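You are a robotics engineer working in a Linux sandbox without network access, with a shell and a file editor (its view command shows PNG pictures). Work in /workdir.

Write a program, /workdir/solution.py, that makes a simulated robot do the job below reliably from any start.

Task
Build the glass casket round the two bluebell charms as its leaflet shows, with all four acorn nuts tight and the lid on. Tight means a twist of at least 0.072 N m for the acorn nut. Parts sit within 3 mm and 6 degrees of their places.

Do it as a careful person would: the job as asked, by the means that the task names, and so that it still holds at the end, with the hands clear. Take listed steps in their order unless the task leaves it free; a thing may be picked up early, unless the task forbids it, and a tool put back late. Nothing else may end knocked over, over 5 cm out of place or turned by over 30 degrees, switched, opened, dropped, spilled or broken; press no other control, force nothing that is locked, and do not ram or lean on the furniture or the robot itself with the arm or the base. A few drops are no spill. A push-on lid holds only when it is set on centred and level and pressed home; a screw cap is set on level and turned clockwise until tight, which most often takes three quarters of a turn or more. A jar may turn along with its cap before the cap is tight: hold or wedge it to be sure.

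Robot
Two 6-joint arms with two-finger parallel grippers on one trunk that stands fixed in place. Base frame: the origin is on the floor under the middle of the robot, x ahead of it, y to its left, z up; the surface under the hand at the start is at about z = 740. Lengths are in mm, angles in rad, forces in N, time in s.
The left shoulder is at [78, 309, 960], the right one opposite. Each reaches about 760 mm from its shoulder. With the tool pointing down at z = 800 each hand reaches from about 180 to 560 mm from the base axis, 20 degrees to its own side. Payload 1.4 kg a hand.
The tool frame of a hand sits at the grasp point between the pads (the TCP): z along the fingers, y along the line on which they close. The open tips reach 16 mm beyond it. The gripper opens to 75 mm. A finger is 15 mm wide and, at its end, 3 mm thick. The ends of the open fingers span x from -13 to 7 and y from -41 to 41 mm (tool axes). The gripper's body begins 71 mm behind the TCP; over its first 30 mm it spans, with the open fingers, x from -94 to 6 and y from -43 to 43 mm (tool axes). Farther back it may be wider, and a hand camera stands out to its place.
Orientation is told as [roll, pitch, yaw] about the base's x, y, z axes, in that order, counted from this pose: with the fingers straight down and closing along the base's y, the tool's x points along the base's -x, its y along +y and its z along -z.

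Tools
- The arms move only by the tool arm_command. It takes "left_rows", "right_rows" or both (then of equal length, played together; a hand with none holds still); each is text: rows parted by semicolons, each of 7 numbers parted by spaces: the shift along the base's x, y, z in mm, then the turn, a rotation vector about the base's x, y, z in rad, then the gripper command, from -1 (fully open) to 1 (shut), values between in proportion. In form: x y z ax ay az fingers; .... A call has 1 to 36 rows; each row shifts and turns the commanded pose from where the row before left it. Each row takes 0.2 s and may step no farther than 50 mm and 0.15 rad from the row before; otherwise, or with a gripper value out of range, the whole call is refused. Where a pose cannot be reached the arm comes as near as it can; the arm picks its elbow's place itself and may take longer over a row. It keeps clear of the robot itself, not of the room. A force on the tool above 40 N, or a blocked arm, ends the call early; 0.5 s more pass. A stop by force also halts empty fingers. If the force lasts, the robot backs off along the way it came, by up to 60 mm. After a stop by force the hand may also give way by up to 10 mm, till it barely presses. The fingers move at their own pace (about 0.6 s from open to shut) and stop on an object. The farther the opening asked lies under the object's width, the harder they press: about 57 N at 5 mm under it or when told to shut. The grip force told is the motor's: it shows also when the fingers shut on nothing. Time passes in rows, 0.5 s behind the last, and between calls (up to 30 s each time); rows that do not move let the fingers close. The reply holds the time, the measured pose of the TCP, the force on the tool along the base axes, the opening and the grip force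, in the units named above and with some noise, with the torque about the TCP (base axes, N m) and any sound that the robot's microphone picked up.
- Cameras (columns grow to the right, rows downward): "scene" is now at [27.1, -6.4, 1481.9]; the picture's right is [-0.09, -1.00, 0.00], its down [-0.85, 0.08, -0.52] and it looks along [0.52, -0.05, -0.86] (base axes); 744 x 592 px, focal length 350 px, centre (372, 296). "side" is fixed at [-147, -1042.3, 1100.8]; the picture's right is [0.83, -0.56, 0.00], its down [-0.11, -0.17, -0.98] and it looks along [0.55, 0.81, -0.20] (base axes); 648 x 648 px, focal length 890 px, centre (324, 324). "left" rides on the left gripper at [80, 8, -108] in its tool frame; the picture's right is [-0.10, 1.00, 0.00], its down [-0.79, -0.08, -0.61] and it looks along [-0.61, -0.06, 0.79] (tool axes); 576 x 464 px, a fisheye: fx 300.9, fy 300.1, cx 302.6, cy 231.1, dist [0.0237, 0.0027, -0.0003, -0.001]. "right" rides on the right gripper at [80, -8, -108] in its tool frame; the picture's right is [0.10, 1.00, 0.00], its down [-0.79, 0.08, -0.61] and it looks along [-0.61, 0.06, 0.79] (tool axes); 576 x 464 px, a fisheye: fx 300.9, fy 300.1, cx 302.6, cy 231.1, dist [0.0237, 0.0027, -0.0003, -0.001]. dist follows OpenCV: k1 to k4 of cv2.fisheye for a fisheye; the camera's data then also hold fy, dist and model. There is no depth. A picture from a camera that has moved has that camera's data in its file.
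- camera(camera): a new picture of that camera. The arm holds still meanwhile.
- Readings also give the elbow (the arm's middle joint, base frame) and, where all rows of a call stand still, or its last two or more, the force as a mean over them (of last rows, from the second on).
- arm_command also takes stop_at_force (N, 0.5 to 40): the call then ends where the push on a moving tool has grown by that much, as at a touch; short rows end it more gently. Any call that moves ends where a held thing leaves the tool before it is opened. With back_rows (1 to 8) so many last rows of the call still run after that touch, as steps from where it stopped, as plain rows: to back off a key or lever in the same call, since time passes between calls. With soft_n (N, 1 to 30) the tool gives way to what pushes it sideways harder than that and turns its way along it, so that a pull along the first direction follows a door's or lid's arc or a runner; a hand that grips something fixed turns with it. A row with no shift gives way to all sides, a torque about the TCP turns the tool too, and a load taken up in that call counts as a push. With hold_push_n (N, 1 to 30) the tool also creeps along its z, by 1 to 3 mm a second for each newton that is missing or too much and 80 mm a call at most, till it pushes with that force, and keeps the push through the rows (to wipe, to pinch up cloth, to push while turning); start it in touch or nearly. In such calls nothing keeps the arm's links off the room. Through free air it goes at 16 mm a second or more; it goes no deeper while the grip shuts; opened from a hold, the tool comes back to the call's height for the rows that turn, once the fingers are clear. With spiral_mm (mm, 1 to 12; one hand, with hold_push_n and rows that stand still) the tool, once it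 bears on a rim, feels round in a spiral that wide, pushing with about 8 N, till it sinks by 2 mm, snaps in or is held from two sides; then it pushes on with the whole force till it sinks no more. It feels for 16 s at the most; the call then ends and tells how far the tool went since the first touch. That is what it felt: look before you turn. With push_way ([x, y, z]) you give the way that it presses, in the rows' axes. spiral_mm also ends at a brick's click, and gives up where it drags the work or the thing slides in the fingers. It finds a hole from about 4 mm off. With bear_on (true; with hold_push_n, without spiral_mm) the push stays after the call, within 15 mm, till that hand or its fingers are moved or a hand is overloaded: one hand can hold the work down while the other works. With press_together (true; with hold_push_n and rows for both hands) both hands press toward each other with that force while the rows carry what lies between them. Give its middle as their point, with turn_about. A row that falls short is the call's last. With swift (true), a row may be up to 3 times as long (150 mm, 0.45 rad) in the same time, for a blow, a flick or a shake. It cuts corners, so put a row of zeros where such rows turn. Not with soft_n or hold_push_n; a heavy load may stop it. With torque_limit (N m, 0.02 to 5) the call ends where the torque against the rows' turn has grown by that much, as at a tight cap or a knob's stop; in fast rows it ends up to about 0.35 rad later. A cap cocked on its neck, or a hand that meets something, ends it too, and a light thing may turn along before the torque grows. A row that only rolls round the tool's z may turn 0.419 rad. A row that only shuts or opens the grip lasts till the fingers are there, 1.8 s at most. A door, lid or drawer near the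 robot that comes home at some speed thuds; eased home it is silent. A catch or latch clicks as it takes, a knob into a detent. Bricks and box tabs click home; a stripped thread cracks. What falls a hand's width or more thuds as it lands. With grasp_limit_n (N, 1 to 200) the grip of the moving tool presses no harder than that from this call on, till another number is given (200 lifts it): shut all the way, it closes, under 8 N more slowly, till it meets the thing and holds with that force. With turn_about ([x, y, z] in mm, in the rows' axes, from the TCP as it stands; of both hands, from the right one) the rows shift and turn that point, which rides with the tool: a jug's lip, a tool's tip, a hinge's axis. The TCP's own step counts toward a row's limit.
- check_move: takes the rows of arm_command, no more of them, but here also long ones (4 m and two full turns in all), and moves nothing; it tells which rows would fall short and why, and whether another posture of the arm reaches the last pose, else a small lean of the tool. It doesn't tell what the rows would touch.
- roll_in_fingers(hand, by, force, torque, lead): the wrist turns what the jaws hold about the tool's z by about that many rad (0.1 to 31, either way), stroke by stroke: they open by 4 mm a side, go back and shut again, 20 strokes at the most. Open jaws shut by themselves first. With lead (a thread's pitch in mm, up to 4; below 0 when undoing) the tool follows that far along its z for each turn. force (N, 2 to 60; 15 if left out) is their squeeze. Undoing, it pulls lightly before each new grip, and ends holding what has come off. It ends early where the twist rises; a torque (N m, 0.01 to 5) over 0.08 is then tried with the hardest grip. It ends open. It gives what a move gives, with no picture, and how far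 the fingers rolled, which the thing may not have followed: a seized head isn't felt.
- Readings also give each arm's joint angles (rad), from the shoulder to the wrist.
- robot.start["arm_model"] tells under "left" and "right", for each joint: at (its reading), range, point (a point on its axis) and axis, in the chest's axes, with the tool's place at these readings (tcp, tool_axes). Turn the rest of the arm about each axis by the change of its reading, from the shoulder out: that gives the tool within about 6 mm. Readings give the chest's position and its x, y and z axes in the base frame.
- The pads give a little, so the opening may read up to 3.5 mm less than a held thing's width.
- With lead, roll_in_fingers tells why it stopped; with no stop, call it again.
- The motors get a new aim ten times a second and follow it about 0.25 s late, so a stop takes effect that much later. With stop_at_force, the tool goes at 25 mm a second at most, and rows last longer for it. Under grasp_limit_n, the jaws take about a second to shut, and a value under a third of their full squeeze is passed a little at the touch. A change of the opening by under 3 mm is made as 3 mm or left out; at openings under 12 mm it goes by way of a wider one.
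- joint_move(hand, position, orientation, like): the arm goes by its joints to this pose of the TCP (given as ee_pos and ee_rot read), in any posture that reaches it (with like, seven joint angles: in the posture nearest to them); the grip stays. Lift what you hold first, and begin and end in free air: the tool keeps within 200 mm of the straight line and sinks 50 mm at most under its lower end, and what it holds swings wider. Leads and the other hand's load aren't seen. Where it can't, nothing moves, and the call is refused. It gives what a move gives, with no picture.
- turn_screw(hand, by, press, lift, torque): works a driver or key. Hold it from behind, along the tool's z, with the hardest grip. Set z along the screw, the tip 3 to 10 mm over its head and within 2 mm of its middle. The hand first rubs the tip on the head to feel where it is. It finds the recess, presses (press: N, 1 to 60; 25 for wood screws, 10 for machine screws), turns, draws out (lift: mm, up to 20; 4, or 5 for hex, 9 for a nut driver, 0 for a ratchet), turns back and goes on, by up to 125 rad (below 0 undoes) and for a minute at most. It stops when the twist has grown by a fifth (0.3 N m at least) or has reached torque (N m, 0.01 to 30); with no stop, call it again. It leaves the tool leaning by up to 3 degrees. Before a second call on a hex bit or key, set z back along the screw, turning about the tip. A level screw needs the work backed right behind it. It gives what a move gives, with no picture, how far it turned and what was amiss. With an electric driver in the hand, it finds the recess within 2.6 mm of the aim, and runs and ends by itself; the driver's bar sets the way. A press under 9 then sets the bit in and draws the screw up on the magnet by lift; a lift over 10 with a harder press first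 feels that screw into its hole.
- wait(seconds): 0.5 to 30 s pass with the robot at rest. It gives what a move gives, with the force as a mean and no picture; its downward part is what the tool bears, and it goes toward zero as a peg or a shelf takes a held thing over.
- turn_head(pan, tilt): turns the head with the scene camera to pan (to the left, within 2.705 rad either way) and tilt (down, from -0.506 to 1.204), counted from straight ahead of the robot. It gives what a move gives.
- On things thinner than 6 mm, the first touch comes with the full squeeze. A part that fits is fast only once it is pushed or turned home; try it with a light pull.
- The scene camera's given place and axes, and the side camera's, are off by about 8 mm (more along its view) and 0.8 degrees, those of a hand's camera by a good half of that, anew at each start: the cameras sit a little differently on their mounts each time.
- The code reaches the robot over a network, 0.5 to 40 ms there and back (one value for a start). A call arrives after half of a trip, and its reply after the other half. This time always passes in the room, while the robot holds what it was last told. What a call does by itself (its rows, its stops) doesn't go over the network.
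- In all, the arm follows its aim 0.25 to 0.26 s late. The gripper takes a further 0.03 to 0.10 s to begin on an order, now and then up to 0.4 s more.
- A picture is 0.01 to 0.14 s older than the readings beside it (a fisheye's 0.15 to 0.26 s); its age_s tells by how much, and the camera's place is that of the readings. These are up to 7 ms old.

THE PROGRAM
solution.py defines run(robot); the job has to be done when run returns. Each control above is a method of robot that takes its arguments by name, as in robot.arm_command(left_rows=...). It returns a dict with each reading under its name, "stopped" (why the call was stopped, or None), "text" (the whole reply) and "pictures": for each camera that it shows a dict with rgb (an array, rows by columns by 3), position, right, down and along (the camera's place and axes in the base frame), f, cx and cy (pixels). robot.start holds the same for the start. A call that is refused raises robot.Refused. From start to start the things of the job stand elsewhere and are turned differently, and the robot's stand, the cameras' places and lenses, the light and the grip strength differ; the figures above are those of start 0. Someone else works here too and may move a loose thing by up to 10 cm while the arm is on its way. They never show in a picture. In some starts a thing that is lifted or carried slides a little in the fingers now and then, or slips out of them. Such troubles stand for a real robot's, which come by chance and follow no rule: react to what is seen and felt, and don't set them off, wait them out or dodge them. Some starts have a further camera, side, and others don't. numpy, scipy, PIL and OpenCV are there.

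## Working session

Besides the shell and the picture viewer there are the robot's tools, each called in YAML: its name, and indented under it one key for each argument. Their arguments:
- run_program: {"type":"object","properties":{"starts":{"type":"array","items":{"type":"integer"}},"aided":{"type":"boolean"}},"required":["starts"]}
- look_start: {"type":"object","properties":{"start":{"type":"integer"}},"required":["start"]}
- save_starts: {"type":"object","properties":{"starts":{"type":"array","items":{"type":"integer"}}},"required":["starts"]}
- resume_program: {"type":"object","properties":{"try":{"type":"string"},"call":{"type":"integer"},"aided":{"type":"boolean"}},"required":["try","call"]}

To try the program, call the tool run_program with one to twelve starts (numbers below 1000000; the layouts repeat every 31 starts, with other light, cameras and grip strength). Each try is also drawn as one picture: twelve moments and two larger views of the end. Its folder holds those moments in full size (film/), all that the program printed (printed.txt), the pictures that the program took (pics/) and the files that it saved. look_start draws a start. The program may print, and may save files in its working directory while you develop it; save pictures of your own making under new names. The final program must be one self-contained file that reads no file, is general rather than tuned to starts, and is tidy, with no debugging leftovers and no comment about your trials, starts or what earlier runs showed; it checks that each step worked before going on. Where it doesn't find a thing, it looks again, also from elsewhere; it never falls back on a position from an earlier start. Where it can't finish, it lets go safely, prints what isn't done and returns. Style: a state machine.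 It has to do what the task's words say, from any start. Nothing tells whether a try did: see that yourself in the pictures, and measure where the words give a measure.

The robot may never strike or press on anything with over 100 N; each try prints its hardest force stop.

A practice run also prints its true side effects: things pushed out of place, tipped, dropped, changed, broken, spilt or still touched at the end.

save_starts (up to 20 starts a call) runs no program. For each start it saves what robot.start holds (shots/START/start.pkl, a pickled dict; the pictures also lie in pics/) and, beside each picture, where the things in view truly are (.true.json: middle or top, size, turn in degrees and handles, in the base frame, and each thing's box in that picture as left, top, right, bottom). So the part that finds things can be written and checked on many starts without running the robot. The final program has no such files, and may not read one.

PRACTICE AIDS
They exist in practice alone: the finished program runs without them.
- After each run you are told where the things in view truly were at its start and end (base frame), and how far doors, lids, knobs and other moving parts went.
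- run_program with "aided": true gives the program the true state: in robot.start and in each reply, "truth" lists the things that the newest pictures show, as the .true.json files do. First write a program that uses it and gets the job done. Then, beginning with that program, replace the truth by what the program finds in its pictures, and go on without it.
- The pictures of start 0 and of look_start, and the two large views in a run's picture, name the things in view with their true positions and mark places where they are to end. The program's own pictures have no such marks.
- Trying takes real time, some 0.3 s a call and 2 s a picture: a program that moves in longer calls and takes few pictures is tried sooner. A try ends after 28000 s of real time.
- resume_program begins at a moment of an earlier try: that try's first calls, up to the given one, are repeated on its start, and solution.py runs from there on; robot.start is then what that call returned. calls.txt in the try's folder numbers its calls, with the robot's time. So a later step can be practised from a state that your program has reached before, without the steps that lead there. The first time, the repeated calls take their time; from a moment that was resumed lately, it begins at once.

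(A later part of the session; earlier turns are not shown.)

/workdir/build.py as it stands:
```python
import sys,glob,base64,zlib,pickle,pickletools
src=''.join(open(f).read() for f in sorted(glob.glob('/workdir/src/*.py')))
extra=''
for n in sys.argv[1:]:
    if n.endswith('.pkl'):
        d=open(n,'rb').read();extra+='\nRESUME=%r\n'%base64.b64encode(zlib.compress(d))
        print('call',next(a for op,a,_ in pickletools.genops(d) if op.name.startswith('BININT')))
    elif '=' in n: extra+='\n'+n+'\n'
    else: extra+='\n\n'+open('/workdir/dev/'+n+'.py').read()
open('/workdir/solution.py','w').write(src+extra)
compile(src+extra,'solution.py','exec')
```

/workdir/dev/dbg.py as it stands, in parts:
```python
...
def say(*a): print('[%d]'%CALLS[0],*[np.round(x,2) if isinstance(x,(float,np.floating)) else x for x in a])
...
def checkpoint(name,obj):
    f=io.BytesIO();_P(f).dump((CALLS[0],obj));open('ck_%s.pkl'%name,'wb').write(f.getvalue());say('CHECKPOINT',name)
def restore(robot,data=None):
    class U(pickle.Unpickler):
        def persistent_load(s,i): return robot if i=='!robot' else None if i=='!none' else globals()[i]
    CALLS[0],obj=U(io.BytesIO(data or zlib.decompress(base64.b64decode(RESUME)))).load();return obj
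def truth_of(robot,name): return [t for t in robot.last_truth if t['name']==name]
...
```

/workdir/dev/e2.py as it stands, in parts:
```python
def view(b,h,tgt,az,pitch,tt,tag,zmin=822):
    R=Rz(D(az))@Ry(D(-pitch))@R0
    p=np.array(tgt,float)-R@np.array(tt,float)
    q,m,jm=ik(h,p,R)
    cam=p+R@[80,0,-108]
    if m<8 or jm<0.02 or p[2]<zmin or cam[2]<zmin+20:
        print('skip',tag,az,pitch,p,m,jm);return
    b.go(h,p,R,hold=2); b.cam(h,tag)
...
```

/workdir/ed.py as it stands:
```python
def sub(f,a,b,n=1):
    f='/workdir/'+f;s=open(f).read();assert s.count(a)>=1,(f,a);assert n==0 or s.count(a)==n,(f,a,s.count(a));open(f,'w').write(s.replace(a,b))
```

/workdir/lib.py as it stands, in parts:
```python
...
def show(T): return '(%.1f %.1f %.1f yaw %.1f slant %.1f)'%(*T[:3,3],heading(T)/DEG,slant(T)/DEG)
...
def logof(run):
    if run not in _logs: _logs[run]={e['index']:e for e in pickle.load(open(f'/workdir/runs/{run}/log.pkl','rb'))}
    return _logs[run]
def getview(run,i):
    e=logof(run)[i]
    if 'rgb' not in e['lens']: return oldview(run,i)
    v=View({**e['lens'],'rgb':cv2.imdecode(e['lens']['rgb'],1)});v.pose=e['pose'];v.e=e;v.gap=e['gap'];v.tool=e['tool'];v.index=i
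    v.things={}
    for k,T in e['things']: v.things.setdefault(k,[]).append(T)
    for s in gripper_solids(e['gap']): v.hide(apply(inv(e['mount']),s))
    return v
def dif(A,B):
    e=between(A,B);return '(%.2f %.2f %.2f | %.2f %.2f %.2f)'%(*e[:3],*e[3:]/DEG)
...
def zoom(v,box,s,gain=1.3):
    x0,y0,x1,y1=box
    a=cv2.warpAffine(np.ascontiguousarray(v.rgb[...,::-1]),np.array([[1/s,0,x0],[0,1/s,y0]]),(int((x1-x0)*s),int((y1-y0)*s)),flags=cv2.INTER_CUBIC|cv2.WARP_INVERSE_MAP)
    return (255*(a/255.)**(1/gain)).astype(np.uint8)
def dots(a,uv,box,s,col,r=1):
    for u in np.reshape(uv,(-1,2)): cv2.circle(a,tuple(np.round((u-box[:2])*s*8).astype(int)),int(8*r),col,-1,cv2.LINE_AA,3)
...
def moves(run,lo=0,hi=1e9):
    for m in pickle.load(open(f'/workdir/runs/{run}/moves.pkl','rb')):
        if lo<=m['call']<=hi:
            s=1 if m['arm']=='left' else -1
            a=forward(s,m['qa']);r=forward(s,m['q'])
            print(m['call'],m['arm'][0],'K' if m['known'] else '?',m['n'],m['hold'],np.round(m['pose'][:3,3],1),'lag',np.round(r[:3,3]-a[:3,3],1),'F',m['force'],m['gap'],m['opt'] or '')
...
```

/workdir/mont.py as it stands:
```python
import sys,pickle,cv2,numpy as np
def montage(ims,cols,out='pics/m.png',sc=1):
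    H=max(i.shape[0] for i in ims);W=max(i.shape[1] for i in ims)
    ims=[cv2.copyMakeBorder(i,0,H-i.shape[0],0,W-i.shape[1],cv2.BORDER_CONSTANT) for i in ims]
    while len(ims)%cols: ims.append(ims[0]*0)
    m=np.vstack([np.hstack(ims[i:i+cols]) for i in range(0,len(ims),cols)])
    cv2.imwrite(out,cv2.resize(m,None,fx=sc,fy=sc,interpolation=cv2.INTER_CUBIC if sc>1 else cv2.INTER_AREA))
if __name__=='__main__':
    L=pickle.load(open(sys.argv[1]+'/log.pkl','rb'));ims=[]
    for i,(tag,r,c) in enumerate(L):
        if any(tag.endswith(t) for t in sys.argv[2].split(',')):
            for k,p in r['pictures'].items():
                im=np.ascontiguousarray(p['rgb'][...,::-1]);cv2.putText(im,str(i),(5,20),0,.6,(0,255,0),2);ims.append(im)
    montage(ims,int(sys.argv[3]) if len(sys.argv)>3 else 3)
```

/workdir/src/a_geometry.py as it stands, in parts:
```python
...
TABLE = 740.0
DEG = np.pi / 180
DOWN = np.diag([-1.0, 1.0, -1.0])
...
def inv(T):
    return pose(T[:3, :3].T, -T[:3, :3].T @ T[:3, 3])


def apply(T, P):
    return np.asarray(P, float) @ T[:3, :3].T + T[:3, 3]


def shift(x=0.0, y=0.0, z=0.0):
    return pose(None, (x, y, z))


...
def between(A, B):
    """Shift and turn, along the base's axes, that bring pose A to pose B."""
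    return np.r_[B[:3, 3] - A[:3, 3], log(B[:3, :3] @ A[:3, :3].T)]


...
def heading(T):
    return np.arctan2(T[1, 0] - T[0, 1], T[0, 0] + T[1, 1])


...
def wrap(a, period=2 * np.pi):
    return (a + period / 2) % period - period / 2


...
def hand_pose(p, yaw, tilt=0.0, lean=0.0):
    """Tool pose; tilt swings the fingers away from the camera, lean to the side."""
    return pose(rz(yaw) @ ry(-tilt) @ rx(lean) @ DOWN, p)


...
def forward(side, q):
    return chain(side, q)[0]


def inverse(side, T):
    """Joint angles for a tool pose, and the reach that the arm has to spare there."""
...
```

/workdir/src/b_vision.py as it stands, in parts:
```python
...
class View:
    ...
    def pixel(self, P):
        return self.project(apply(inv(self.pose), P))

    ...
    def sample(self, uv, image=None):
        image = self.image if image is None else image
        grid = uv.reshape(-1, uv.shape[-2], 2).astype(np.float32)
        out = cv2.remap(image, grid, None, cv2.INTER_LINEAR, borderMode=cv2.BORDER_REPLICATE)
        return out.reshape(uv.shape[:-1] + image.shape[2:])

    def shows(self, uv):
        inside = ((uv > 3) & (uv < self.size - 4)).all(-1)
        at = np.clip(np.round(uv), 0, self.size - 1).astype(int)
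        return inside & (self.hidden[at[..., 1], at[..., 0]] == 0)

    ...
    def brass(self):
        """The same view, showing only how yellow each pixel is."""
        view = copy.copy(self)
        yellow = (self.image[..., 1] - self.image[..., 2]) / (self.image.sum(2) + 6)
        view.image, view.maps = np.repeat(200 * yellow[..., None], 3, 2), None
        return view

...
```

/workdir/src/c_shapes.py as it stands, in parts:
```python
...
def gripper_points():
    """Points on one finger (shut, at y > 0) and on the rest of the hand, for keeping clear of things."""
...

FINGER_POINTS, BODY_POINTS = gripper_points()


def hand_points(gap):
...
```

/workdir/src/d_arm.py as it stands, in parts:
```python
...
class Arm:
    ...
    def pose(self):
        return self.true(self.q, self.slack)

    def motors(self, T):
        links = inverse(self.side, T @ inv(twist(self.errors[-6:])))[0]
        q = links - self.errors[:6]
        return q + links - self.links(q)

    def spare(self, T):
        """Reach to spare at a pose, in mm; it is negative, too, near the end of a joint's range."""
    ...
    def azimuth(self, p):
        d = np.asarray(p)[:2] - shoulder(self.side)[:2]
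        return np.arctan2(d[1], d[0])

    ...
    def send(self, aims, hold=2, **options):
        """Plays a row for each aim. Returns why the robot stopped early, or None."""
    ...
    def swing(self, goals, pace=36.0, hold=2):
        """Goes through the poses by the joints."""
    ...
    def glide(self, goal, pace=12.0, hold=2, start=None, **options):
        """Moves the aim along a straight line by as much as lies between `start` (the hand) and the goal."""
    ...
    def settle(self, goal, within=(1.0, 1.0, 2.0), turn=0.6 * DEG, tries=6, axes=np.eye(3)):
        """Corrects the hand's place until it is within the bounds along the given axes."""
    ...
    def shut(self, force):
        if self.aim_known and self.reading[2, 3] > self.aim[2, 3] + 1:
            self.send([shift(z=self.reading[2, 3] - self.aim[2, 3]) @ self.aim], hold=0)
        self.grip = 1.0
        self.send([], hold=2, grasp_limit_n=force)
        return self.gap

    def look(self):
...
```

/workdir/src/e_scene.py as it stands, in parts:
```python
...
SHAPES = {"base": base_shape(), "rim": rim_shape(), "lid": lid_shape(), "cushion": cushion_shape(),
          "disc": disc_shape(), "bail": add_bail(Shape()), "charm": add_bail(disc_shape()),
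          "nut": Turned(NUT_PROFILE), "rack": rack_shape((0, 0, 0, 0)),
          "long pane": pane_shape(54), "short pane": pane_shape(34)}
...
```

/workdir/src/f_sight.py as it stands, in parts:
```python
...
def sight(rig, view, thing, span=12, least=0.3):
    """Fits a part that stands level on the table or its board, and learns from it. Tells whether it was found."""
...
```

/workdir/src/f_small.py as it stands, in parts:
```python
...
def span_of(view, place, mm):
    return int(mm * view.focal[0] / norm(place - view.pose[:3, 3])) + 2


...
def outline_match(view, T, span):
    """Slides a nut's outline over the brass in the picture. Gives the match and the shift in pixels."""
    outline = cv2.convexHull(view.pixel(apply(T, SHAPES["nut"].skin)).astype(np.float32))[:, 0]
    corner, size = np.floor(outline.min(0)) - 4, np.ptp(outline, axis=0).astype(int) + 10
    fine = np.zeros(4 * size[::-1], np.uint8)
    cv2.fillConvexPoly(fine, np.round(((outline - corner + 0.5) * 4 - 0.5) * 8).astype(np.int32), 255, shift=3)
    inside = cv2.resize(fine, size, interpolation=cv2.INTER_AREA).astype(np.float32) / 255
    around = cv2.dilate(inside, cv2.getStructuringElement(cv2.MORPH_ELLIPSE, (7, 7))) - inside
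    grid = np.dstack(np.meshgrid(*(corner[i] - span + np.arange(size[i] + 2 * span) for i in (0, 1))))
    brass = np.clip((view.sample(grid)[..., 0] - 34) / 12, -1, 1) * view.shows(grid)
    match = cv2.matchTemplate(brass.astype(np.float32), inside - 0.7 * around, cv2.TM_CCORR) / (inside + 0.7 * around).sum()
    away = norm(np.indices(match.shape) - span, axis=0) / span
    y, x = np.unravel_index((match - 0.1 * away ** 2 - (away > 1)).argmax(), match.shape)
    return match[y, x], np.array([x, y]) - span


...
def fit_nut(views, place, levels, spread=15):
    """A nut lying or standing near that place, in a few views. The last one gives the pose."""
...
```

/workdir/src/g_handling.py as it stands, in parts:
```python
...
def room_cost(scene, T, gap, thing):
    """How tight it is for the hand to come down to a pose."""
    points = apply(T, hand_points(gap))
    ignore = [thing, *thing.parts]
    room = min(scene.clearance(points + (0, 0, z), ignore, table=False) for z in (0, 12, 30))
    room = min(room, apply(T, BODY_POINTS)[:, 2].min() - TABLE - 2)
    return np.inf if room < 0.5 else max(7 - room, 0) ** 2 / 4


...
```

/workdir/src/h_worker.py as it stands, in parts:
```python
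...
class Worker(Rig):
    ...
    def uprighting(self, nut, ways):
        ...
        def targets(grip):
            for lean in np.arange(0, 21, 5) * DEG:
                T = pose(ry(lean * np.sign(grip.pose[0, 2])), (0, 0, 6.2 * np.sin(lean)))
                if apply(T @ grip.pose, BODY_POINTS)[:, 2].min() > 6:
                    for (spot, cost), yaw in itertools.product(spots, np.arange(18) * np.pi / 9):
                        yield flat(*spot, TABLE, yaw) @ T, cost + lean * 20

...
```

View /workdir/pics/m.png

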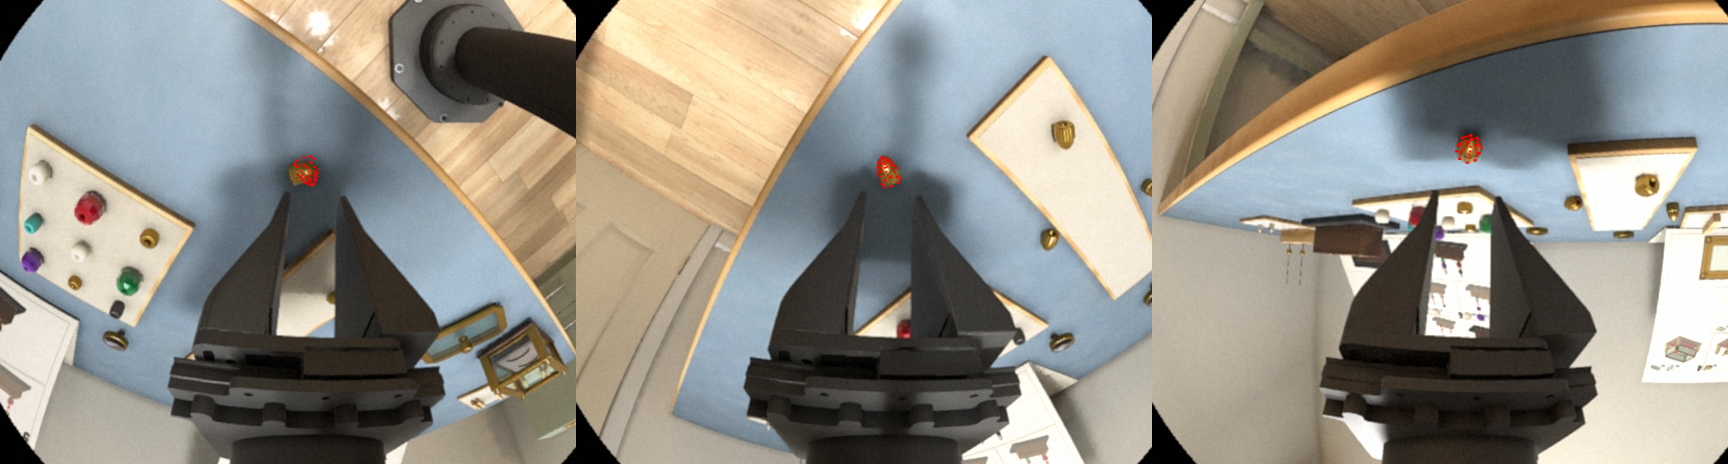

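```bash
cd /workdir; python3 - <<'E'
from lib import *
r='024_start3';ims=[]
for i in logof(r):
    v=getview(r,i);T=v.things['nut'][1];c=v.pixel(apply(T,(0,0,7)));box=np.r_[c-30,c+30]
    ims.append(zoom(v,box,6));b=v.brass();x,y=c.astype(int);print(b.image[y,x-22:x+22:2,0].round())
    b.rgb=np.clip(b.image*2+60,0,255).astype(np.uint8);a=zoom(b,box,6,1);dots(a,cv2.convexHull(v.pixel(apply(T,SHAPES['nut'].skin)).astype(np.float32)),box,6,(0,0,255));ims.append(a)
montage(ims,4)
E
```

```text
[-5.  6. 27. 39. 44. 43. 43. 40. 37. 41. 39. 38. 39. 44. 46. 36. 11. -4. -6. -5. -6. -5.]
[-5. -6. -5. -7. -7. -5. 10. 36. 48. 41. 23. 21. 37. 44. 44. 41. 34. 13. -3. -6. -6. -7.]
[-6. -6. -7. -7. -6.  2. 21. 34. 41. 46. 48. 41. 36. 40. 45. 43. 39. 24.  3. -5. -6. -6.]
```

View /workdir/pics/m.png

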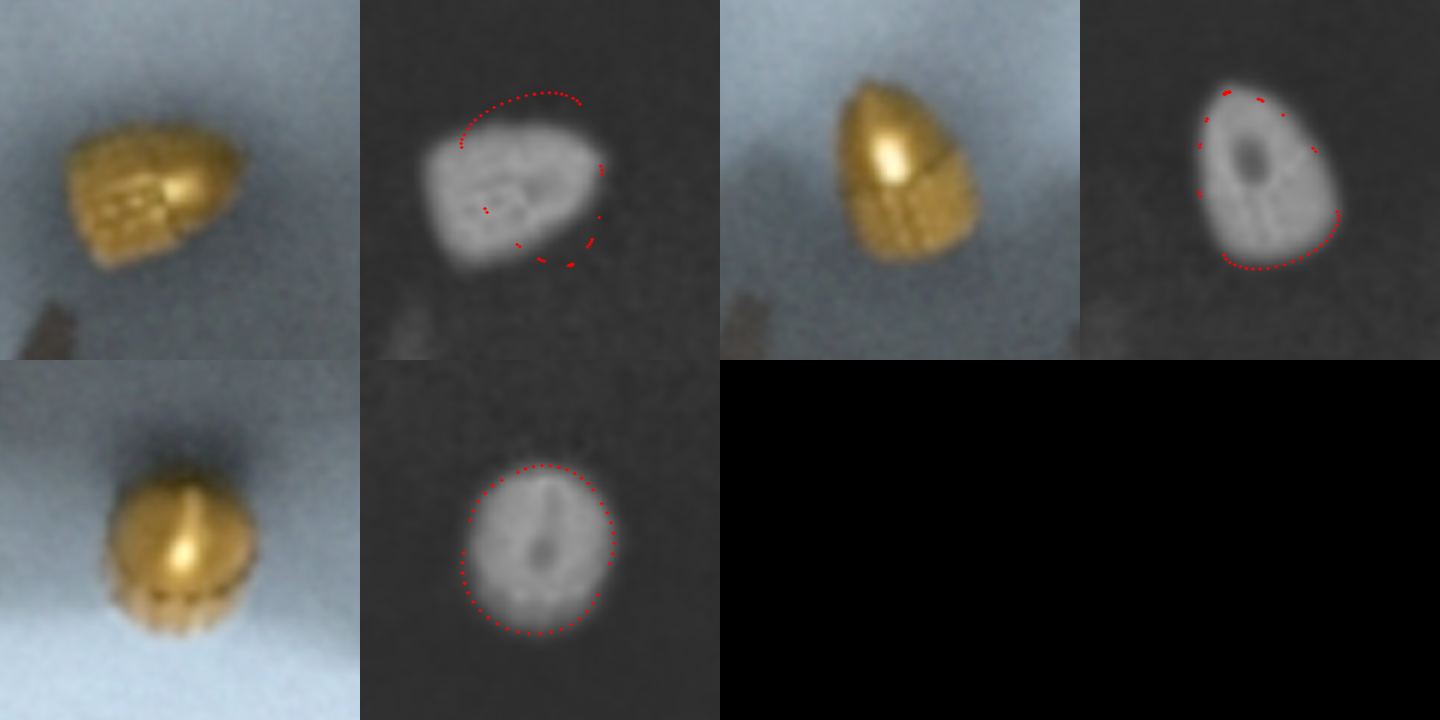

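```bash
cd /workdir; python3 - <<'E'
from ed import sub
sub('src/f_small.py','''    brass = np.clip((view.sample(grid)[..., 0] - 34) / 12, -1, 1) * view.shows(grid)
''','''    yellow, shown = view.sample(grid)[..., 0], view.shows(grid)
    full = max(np.sort((yellow * shown).ravel())[-int(0.35 * inside.sum()) - 1], 34)
    brass = np.clip((yellow / full - 0.62) / 0.22, -1, 1) * shown
''')
E
python3 - <<'E'
from lib import *
r='024_start3'
for i in logof(r):
    v=getview(r,i);T=v.things['nut'][1];print(outline_match(v.brass(),T,span_of(v,T[:3,3],6)))
vs=[getview(r,i) for i in list(logof(r))[:2]];f=fit_nut(vs,np.array([360,-330,746.]),[740],12);print(f.score,show(f.pose))
f=fit_nut(vs,np.array([380,-390,746.]),[740],12);print(f.score,show(f.pose))
E
python3 build.py dbg x11 runs/023_start3/ck_rim.pkl QUIET=True
```

```text
(np.float32(0.50560963), array([-5,  5]))
(np.float32(0.7300725), array([ 0, -1]))
(np.float32(0.6077551), array([0, 0]))
1.2272873520497876 (366.5 -333.3 746.4 yaw 148.0 slant 90.0)
-0.2086228071596735 (387.2 -395.6 746.5 yaw 135.0 slant 90.0)
call 341
```

resume_program:
  try: "023_start3"
  call: 341
  aided: true

```text
start 3: the program ran to its end; ended at 617 s after 57 calls; force stops 0; side effects: casket rim is still touched; picture: runs/025_start3/film.png
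truly, at the start (base frame, mm): casket base middle [569.0, 60.0, 773.0], turned 93.0 degrees; velvet cushion middle [460.0, 72.0, 746.0], turned 80.0 degrees; bluebell charm middle [715.0, -251.0, 746.0], turned 82.0 degrees; bluebell charm middle [660.0, -382.0, 746.0], turned 86.0 degrees; long pane middle [509.0, 225.0, 771.0], turned -100.0 degrees; short pane middle [462.0, 233.0, 771.0], turned -100.0 degrees; long pane middle [414.0, 241.0, 771.0], turned -100.0 degrees; short pane middle [367.0, 249.0, 771.0], turned -100.0 degrees; casket rim middle [586.0, -115.0, 759.0], turned -81.0 degrees; casket lid middle [398.0, -65.0, 753.0], turned 165.0 degrees; acorn nut middle [422.0, -248.0, 754.0], turned 59.0 degrees; acorn nut middle [353.0, -335.0, 747.0], turned 147.0 degrees; acorn nut middle [492.0, -306.0, 746.0], turned -142.0 degrees; acorn nut middle [530.0, -209.0, 749.0], turned 82.0 degrees; acorn board middle [514.0, -260.0, 744.0], turned -92.0 degrees; fluted bead middle [460.0, -395.0, 752.0], turned 0.0 degrees
truly, at the end (base frame, mm): casket base middle [374.0, 77.0, 773.0], turned 98.0 degrees; velvet cushion middle [373.0, 76.0, 758.0], turned -82.0 degrees; bluebell charm middle [715.0, -251.0, 746.0], turned 82.0 degrees; bluebell charm middle [660.0, -382.0, 746.0], turned 86.0 degrees; long pane middle [411.0, 82.0, 775.0], turned -82.0 degrees; short pane middle [382.0, 20.0, 775.0], turned 8.0 degrees; long pane middle [338.0, 72.0, 775.0], turned -82.0 degrees; short pane middle [366.0, 133.0, 775.0], turned 8.0 degrees; casket rim middle [375.0, 78.0, 800.0], turned -82.0 degrees; casket lid middle [398.0, -65.0, 753.0], turned 165.0 degrees; acorn nut middle [422.0, -248.0, 754.0], turned 59.0 degrees; acorn nut middle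 [346.0, 15.0, 815.0], turned -160.0 degrees; acorn nut middle [492.0, -306.0, 746.0], turned -142.0 degrees; acorn nut middle [530.0, -209.0, 749.0], turned 82.0 degrees; pane board middle [438.0, 237.0, 750.0], turned -99.0 degrees; rim board middle [586.0, -115.0, 748.0], turned -81.0 degrees
[345] nut (366.9 -333.4 746.4 yaw 147.8 slant 90.0) [-0.85  0.53  0.  ]
[345] plan right tilt 45.0 cost 12.75 (352.0 -132.0 740.5 yaw 80.0 slant 5.0)
[345] 0.17 pointing 45.0
[354]    down 4.12
[360] nut (350.0 -134.8 740.0 yaw 0.0 slant 0.0) [-0.  0.  1.]
[360] CHECKPOINT stood
[360] plan right tilt 0.0 cost 4.18 (327.7 20.1 802.5 yaw 49.2 slant 0.0)
[369]    hold nut 0.27 18 (1.61 -0.00 0.00 | 0.00 0.12 0.00)
[369]    miss [  0.35   1.66 -17.64] [-0.22 -0.02  0.33]
[380]    hold nut 0.41 17 (0.36 0.05 0.00 | 0.00 0.03 -0.00)
[380]    miss [ 0.59  0.82 -0.34] [-0.03  0.01 -0.13]
[388]    hold nut 0.44 17 (0.02 0.00 0.00 | 0.00 -0.17 0.00)
[388]    miss [0.   0.03 0.1 ] [-0.04  0.08  0.18]
[388] q [48.09 49.94 68.35 64.1  89.1   1.05]
[388] CHECKPOINT over
[389] (-0.43 -0.37 7.09 | -0.01 0.03 -0.19) 2.64 [ 0.  -0.3 -0.1]
[390] (-0.40 -0.40 5.71 | 0.08 -0.04 -0.14) 3.24 [-0.5  0.6  0.2]
[391] (-0.53 -0.35 4.53 | 0.17 -0.11 -0.23) 4.04 [0.1 0.2 1.1]
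[392] (-0.47 -0.32 4.54 | 0.21 -0.15 -0.22) 6.05 [1.6 1.7 3.1]
[393] (-0.47 -0.32 4.44 | 0.21 -0.15 -0.22) 7.95 [0.8 2.5 4. ]
[394] (-0.47 -0.32 4.34 | 0.21 -0.15 -0.22) 9.86 [1.8 1.7 4.5]
[395] (-0.42 -0.28 4.24 | 0.21 -0.15 -0.21) 11.76 [1.1 2.2 6.2]
[396] CHECKPOINT on
time: 617.3
left_ee_pos: [244.1, 471.6, 969.2]
left_ee_rot: [-0.004, -0.045, 0.632]
left_force: [-0.8, 0.4, -0.7]
left_mean force: [-0.05, -0.29, -0.06]
left_wrist_torque: [-0.02, -0.02, 0.02]
left_finger_gap: 12.0
left_grip_force: 0.1
left_joint angles: [-0.738, 0.049, 0.0, 1.812, 1.236, 1.562, -0.106]
left_elbow: [83.9, 322.1, 1224.0]
right_ee_pos: [328.0, 6.3, 819.9]
right_ee_rot: [-0.09, 0.007, -1.318]
right_force: [-0.1, -0.3, 2.2]
right_mean force: [-0.15, 0.35, 2.27]
right_wrist_torque: [-0.03, -0.04, -0.03]
right_finger_gap: 74.8
right_grip_force: 0.0
right_joint angles: [0.737, 0.637, 0.0, 1.639, 0.942, 1.524, 2.051]
right_elbow: [190.7, -181.0, 1172.0]
chest position: [-0.1, 0.0, 960.0]
chest axes: [[1.0, 0.0, 0.0001], [0.0, 1.0, 0.0], [-0.0001, 0.0, 1.0]]
head pan, tilt: [0.0, 0.951]
fingers rolled: 1.763
strokes: 4
[397] (-4.98 -4.68 0.67 | -3.08 0.38 -122.53)
[398] real time 211.45
```

```bash
cd /workdir; python3 - <<'E'
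from lib import *
r='025_start3';print(list(logof(r)));moves(r,346,356);ims=[]
for i in (369,388,396,398):
    v=getview(r,i);a=zoom(v,(190,100,420,300),3.6,1.4)
    if i<398: dots(a,cv2.convexHull(v.pixel(apply(v.tool@v.e['hold'],SHAPES['nut'].skin)).astype(np.float32)),np.array([190,100]),3.6,(0,0,255))
    ims.append(a)
montage(ims,2)
E
tail -3 runs/025_start3/calls.txt | cut -c1-400; ls runs/025_start3 runs/025_start3/film
```

```text
[343, 345, 347, 358, 360, 362, 369, 380, 388, 396, 398]
346 r K 15 2 [ 353.9 -324.7  787.6] lag [-0.2  1.3  2.2] F [-1.6 -1.3  0.6] 27.1 
348 r K 6 1 [ 353.7 -325.3  758.3] lag [-0.7  0.8  0.1] F [0.1 0.1 0.8] 27.1 
349 r K 0 2 [ 353.8 -325.2  758.3] lag [-0.6  0.9  0.1] F [-0.9 -1.   0.1] 12.2 {'grasp_limit_n': 30}
350 r K 7 1 [ 352.  -325.6  791.2] lag [-2.5 -0.  -2.1] F [0.4 0.8 0. ] 12.2 
351 r K 32 2 [ 350.3 -142.4  783.2] lag [ 0.4 -0.7  1.5] F [-1.3  1.5  1.3] 12.2 
352 r K 7 1 [ 348.1 -142.1  760.7] lag [-2.1  0.3  1.6] F [-1.9 -0.7  7.8] 12.2 
353 r K 1 1 [ 348.4 -142.3  760.8] lag [-2.2 -0.2  4.2] F [-3.3 -2.2  9.6] 12.2 
354 r K 1 1 [ 348.3 -142.1  760.8] lag [-2.1 -0.1  6.7] F [-5.6 -1.2 13.5] 12.2 
355 r K 0 2 [ 342.8 -140.8  763.9] lag [-7.4  1.3 10.1] F [-8.8 -2.1 20.3] 26.2 
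356 r K 8 1 [ 348.4 -140.7  813.8] lag [-2.1  1.5 -0.3] F [ 3.  -0.6 -3. ] 27.1 
396 543.3 s camera
397 617.3 s roll_in_fingers
398 617.4 s camera
runs/025_start3:
calls.txt
ck_on.pkl
ck_over.pkl
ck_stood.pkl
film
film.png
log.pkl
moves.pkl
pics
printed.txt
solution.py

runs/025_start3/film:
00_458s.png
01_458s.png
02_484s.png
03_484s.png
04_510s.png
05_510s.png
06_538s.png
07_538s.png
08_617s.png
09_617s.png
10_617s.png
11_617s.png
```

View /workdir/pics/m.png

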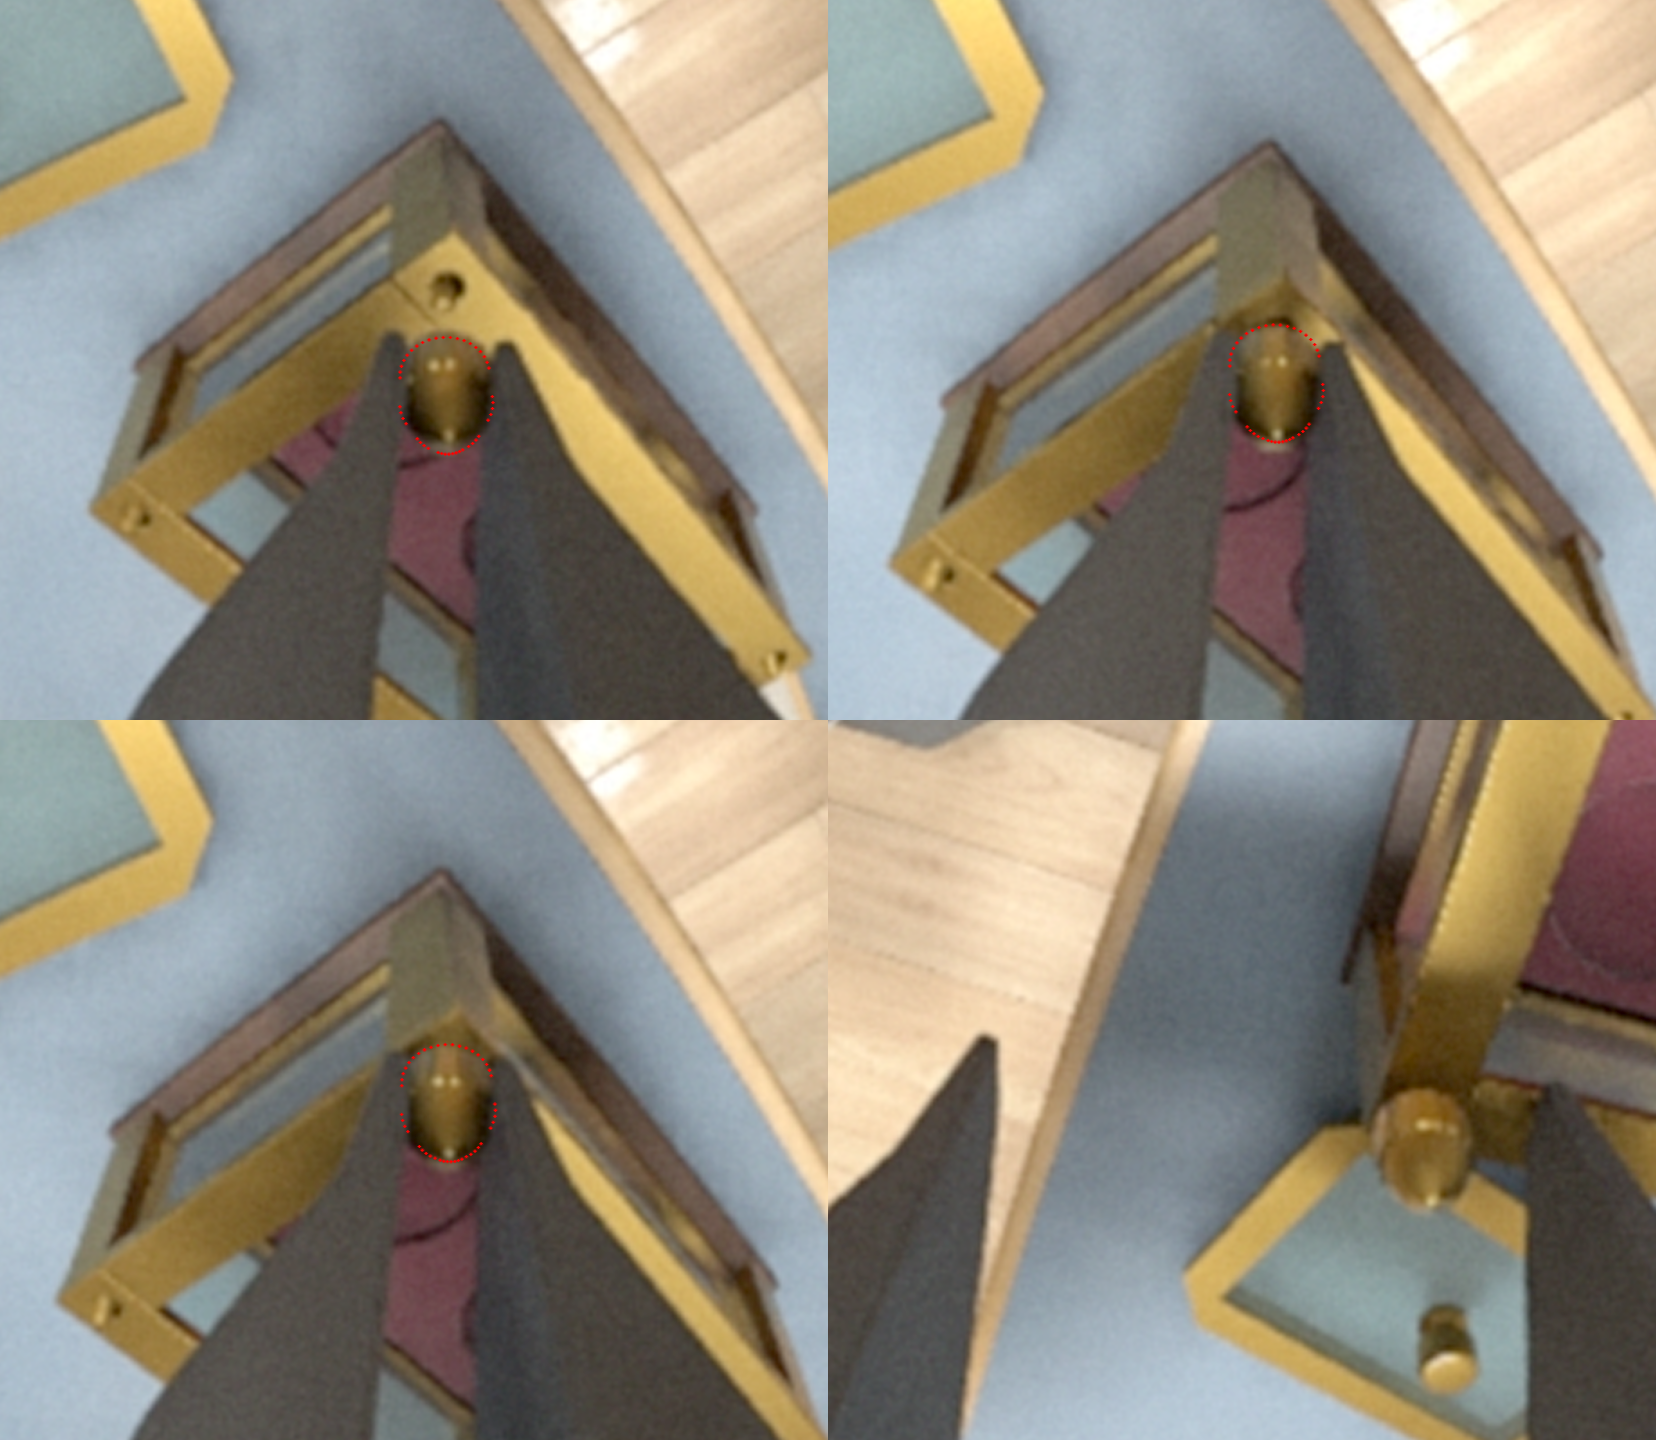

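```bash
cd /workdir
python3 - <<'E'
from ed import sub
sub('src/g_handling.py','''    room = min(room, apply(T, BODY_POINTS)[:, 2].min() - TABLE - 2)
''','''    room = min(room, apply(T, BULK_POINTS)[:, 2].min() - TABLE - 5)
''')
sub('src/h_worker.py','apply(T @ grip.pose, BODY_POINTS)[:, 2].min() > 6','apply(T @ grip.pose, BULK_POINTS)[:, 2].min() > 9')
sub('src/c_shapes.py','''FINGER_POINTS, BODY_POINTS = gripper_points()
''','''FINGER_POINTS, BODY_POINTS = gripper_points()
BULK_POINTS = np.vstack([BODY_POINTS, FINGER_POINTS[FINGER_POINTS[:, 2] < -30]])
''')
from lib import *
print([t for t in logof('025_start3')[398]['truth'] if 'nut' in t['name'] or 'base' in t['name']])
E
cat > dev/x12.py <<'E'
@guarded
def run(robot):
    w,nut,a,goal=restore(robot);B=w.base;seat=inv(B.pose)@goal@a.hold;stud=seat[:3,3]
    def at(c,yaw,z): return hand_pose((0,0,0),yaw)@shift(-1,0,0)+np.pad(np.array([[c[0]],[c[1]],[z]]),((0,1),(3,0)))
    def tq(): return np.round(w.reply[a.name+'_wrist_torque'][2],3)
    def turn(c,y0,y1,z,parts=3):
        out=[]
        for ys in np.array_split(np.linspace(y0,y1,int(abs(y1-y0)/.135)+2)[1:],parts):
            a.send([forward(a.side,a.motors(at(c,y,z))) for y in ys],hold=2)
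            p=apply(a.pose,(1,0,0));out.append((tq(),*(p-(*c[:2],z)),*a.force))
        return np.array(out)
    c=apply(a.pose@a.hold,(0,0,0));z=a.pose[2,3];az=a.azimuth(c)
    lo,hi=[f(y for y in az+np.arange(-120,121,2)*DEG if a.spare(at(c,y,z))>10) for f in(min,max)];say('range',(lo-az)/DEG,(hi-az)/DEG)
    y0=heading(a.pose@pose(DOWN))
    a.send([forward(a.side,a.motors(at(c,y0,z-7)))],hold=0)
    print(turn(c,y0,lo,z-7,2));a.held=None
    for k in range(7):
        a.grip=1-24/37.5;a.send([forward(a.side,a.motors(at(c,lo,z-2)))],hold=3)
        a.swing([at(c,lo,z+22)],hold=0);turn(c,lo,hi,z+22,1)
        v=a.look();old=B.pose;B.anchor=None;sight(w,v,B)
        tr=min(truth_of(robot,'acorn nut'),key=lambda t:-t['centre'][2])
        say('stroke',k,'base moved',dif(old,B.pose),tr['centre'],tr['yaw'],truth_of(robot,'casket base')[0]['yaw'])
        c=apply(B.pose,stud);zn=max(tr['centre'][2]-9,802)+c[2]-802;z=zn+2.5+16.8
        a.glide(at(c,hi,z+2),hold=1);a.settle(at(c,hi,z),(1.5,1.5,1.2),1*DEG,3);say('gap',a.shut(20),dif(at(c,hi,z),a.pose))
        a.send([forward(a.side,a.motors(at(c,hi,z-7)))],hold=0)
        print(turn(c,hi,lo,z-7))
    checkpoint('turned',(w,nut,a,c,z,lo,hi,stud))
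E
python3 build.py dbg x12 runs/025_start3/ck_on.pkl QUIET=True
```

```text
[{'name': 'casket base', 'centre': [374.0, 77.0, 773.0], 'size': [130.0, 90.0, 67.0], 'yaw': 98.0, 'tilt': 0, 'foot_top_z': [740.0, 807.0]}, {'name': 'acorn nut', 'centre': [422.0, -248.0, 754.0], 'size': [13.0, 13.0, 18.0], 'yaw': 59.0, 'tilt': 90, 'foot_top_z': [745.0, 763.0]}, {'name': 'acorn nut', 'centre': [346.0, 15.0, 815.0], 'size': [13.0, 13.0, 18.0], 'yaw': -160.0, 'tilt': 0, 'foot_top_z': [806.0, 824.0]}, {'name': 'acorn nut', 'centre': [492.0, -306.0, 746.0], 'size': [13.0, 13.0, 18.0], 'yaw': -142.0, 'tilt': 90, 'foot_top_z': [737.0, 755.0]}, {'name': 'acorn nut', 'centre': [530.0, -209.0, 749.0], 'size': [13.0, 13.0, 18.0], 'yaw': 82.0, 'tilt': 0, 'foot_top_z': [740.0, 758.0]}]
call 396
```

resume_program:
  try: "025_start3"
  call: 396
  aided: true

```text
start 3: the program ran to its end; ended at 721 s after 91 calls; force stops 0; side effects: casket nut is still touched; picture: runs/026_start3/film.png
truly, at the start (base frame, mm): casket base middle [569.0, 60.0, 773.0], turned 93.0 degrees; velvet cushion middle [460.0, 72.0, 746.0], turned 80.0 degrees; bluebell charm middle [715.0, -251.0, 746.0], turned 82.0 degrees; bluebell charm middle [660.0, -382.0, 746.0], turned 86.0 degrees; long pane middle [509.0, 225.0, 771.0], turned -100.0 degrees; short pane middle [462.0, 233.0, 771.0], turned -100.0 degrees; long pane middle [414.0, 241.0, 771.0], turned -100.0 degrees; short pane middle [367.0, 249.0, 771.0], turned -100.0 degrees; casket rim middle [586.0, -115.0, 759.0], turned -81.0 degrees; casket lid middle [398.0, -65.0, 753.0], turned 165.0 degrees; acorn nut middle [422.0, -248.0, 754.0], turned 59.0 degrees; acorn nut middle [353.0, -335.0, 747.0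], turned 147.0 degrees; acorn nut middle [492.0, -306.0, 746.0], turned -142.0 degrees; acorn nut middle [530.0, -209.0, 749.0], turned 82.0 degrees; acorn board middle [514.0, -260.0, 744.0], turned -92.0 degrees; fluted bead middle [460.0, -395.0, 752.0], turned 0.0 degrees
truly, at the end (base frame, mm): casket base middle [364.0, 70.0, 773.0], turned 93.0 degrees; velvet cushion middle [364.0, 70.0, 758.0], turned -86.0 degrees; bluebell charm middle [715.0, -251.0, 746.0], turned 82.0 degrees; bluebell charm middle [660.0, -382.0, 746.0], turned 86.0 degrees; long pane middle [401.0, 72.0, 775.0], turned -87.0 degrees; short pane middle [368.0, 14.0, 775.0], turned 3.0 degrees; long pane middle [328.0, 68.0, 775.0], turned -87.0 degrees; short pane middle [361.0, 127.0, 775.0], turned 3.0 degrees; casket rim middle [365.0, 70.0, 800.0], turned -86.0 degrees; casket lid middle [398.0, -65.0, 753.0], turned 165.0 degrees; acorn nut middle [422.0, -248.0, 754.0], turned 59.0 degrees; acorn nut middle [331.0, 11.0, 812.0], turned 44.0 degrees; acorn nut middle [492.0, -306.0, 746.0], turned -142.0 degrees; acorn nut middle [530.0, -209.0, 749.0], turned 82.0 degrees; pane board middle [438.0, 237.0, 750.0], turned -99.0 degrees; rim board middle [586.0, -115.0, 748.0], turned -81.0 degrees
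[396] range -118.0 118.0
[[ 0.02 -0.11  0.68  6.77  3.2   1.7   4.1 ]
 [ 0.06 -0.32  0.96  6.52  0.2   0.4   2.1 ]]
[403] stroke 0 base moved (1.08 -0.88 0.67 | 0.00 0.00 -0.16) [331.0, 14.0, 815.0] -180.0 92.0
[409] gap 11.8 (-0.33 0.48 0.20 | 0.17 0.18 -0.10)
[[ 0.03 -1.08 -0.03  6.18 -1.9  -2.1   1.  ]
 [ 0.06 -1.61  0.38  5.75  0.7   1.2   2.1 ]
 [ 0.03 -2.17  1.63  5.22 -0.2   0.2   1.8 ]]
[417] stroke 1 base moved (-0.42 0.74 -0.86 | 0.00 0.00 0.25) [331.0, 14.0, 814.0] -48.0 92.0
[422] gap 12.2 (-0.55 -0.02 -0.88 | -0.30 0.28 -0.25)
[[ 0.02 -0.94  0.21  5.63 -1.6  -2.3   0.2 ]
 [ 0.03 -1.9   1.32  5.05 -1.   -3.1   1.9 ]
 [ 0.   -1.61  1.18  4.58  1.2   0.4   1.8 ]]
[430] stroke 2 base moved (0.74 -0.57 -0.17 | 0.00 0.00 -0.29) [331.0, 14.0, 814.0] 87.0 92.0
[434] gap 12.0 (0.74 0.46 2.13 | -0.02 0.03 0.27)
[[ 0.02 -1.28 -0.68  8.69  0.    0.9   3.7 ]
 [ 0.04 -2.1   0.21  7.99  1.1   1.3   4.  ]
 [ 0.01 -2.47  2.33  6.87  1.9   0.3   5.1 ]]
[442] stroke 3 base moved (0.38 -0.20 -0.12 | 0.00 0.00 0.12) [331.0, 14.0, 814.0] -137.0 92.0
[446] gap 12.0 (-1.18 0.11 0.87 | 0.03 0.15 0.46)
[[ 0.03 -1.42 -0.24  7.45 -1.7  -1.1   1.9 ]
 [ 0.04 -1.93 -0.1   6.61  2.1   1.2   4.  ]
 [ 0.04 -2.2   1.08  5.76  0.7   0.    2.9 ]]
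[454] stroke 4 base moved (0.06 -0.39 -0.17 | 0.00 0.00 0.23) [331.0, 13.0, 813.0] -2.0 93.0
[459] gap 12.0 (0.11 -0.53 -2.68 | -0.13 0.00 -0.05)
[[-0.02 -1.53 -1.    4.17 -1.5  -1.8   0.3 ]
 [ 0.06 -2.38 -0.62  3.22  1.5  -0.1   1.4 ]
 [ 0.02 -2.29  0.46  2.66  0.   -0.6   1.9 ]]
[467] stroke 5 base moved (-0.55 -1.30 0.30 | 0.00 0.00 0.83) [331.0, 13.0, 813.0] 136.0 93.0
[471] gap 11.8 (-0.68 1.05 0.62 | 0.04 -0.09 0.55)
[[ 0.01 -1.79 -0.34  7.22 -1.9  -1.8   1.8 ]
 [ 0.   -2.9   0.47  6.4   0.7   0.2   3.5 ]
 [ 0.09 -2.6   1.71  5.49  0.2  -0.3   2.5 ]]
[479] stroke 6 base moved (-0.07 -0.73 -0.20 | 0.00 0.00 0.19) [331.0, 12.0, 812.0] -91.0 93.0
[483] gap 11.8 (-1.02 1.14 0.97 | -0.12 0.09 -0.11)
[[ 0.03 -2.11  0.5   6.98 -1.3  -1.3   2.2 ]
 [ 0.   -2.53  0.43  5.97 -1.8  -1.9   2.4 ]
 [ 0.03 -2.43  2.14  5.54 -0.2   0.7   4.1 ]]
[487] CHECKPOINT turned
[487] real time 247.2
```

```bash
cd /workdir
cat > dev/x13.py <<'E'
@guarded
def run(robot):
    w,nut,a,c,z,lo,hi,stud=restore(robot);B=w.base
    def at(c,yaw,z): return hand_pose((0,0,0),yaw)@shift(-1,0,0)+np.pad(np.array([[c[0]],[c[1]],[z]]),((0,1),(3,0)))
    def tq(): return np.round(w.reply[a.name+'_wrist_torque'][2],3)
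    def turn(c,y0,y1,z,parts=3):
        out=[]
        for ys in np.array_split(np.linspace(y0,y1,int(abs(y1-y0)/.135)+2)[1:],parts):
            a.send([forward(a.side,a.motors(at(c,y,z))) for y in ys],hold=2)
            p=apply(a.pose,(1,0,0));out.append((tq(),(inverse(a.side,a.aim)[0][5]-a.q[5])/DEG,wrap(heading(a.pose@pose(DOWN))-ys[-1])/DEG,*(p-(*c[:2],z)),*a.force))
        return np.array(out)
    for k in range(5):
        a.grip=1-24/37.5;a.send([forward(a.side,a.motors(at(c,lo,z-2)))],hold=3)
        a.swing([at(c,lo,z+22)],hold=0);turn(c,lo,hi,z+22,1)
        v=a.look();old=B.pose;B.anchor=None;sight(w,v,B)
        tr=min(truth_of(robot,'acorn nut'),key=lambda t:-t['centre'][2])
        say('stroke',k,'base moved',dif(old,B.pose),tr['centre'],tr['yaw'],truth_of(robot,'casket base')[0]['yaw'])
        checkpoint('s%d'%k,(w,nut,a,c,z,lo,hi,stud))
        if k==4 or abs(between(old,B.pose)[5])>.3: break
        c=apply(B.pose,stud);zn=max(tr['centre'][2]-9,802)+c[2]-802;z=zn+2.5+16.8
        a.glide(at(c,hi,z+2),hold=1);a.settle(at(c,hi,z),(1.5,1.5,1.2),1*DEG,3);say('gap',a.shut(12),dif(at(c,hi,z),a.pose))
        a.send([forward(a.side,a.motors(at(c,hi,z-7)))],hold=0)
        print(turn(c,hi,lo,z-7,6))
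E
python3 build.py dbg x13 runs/026_start3/ck_turned.pkl QUIET=True
```

```text
call 487
```

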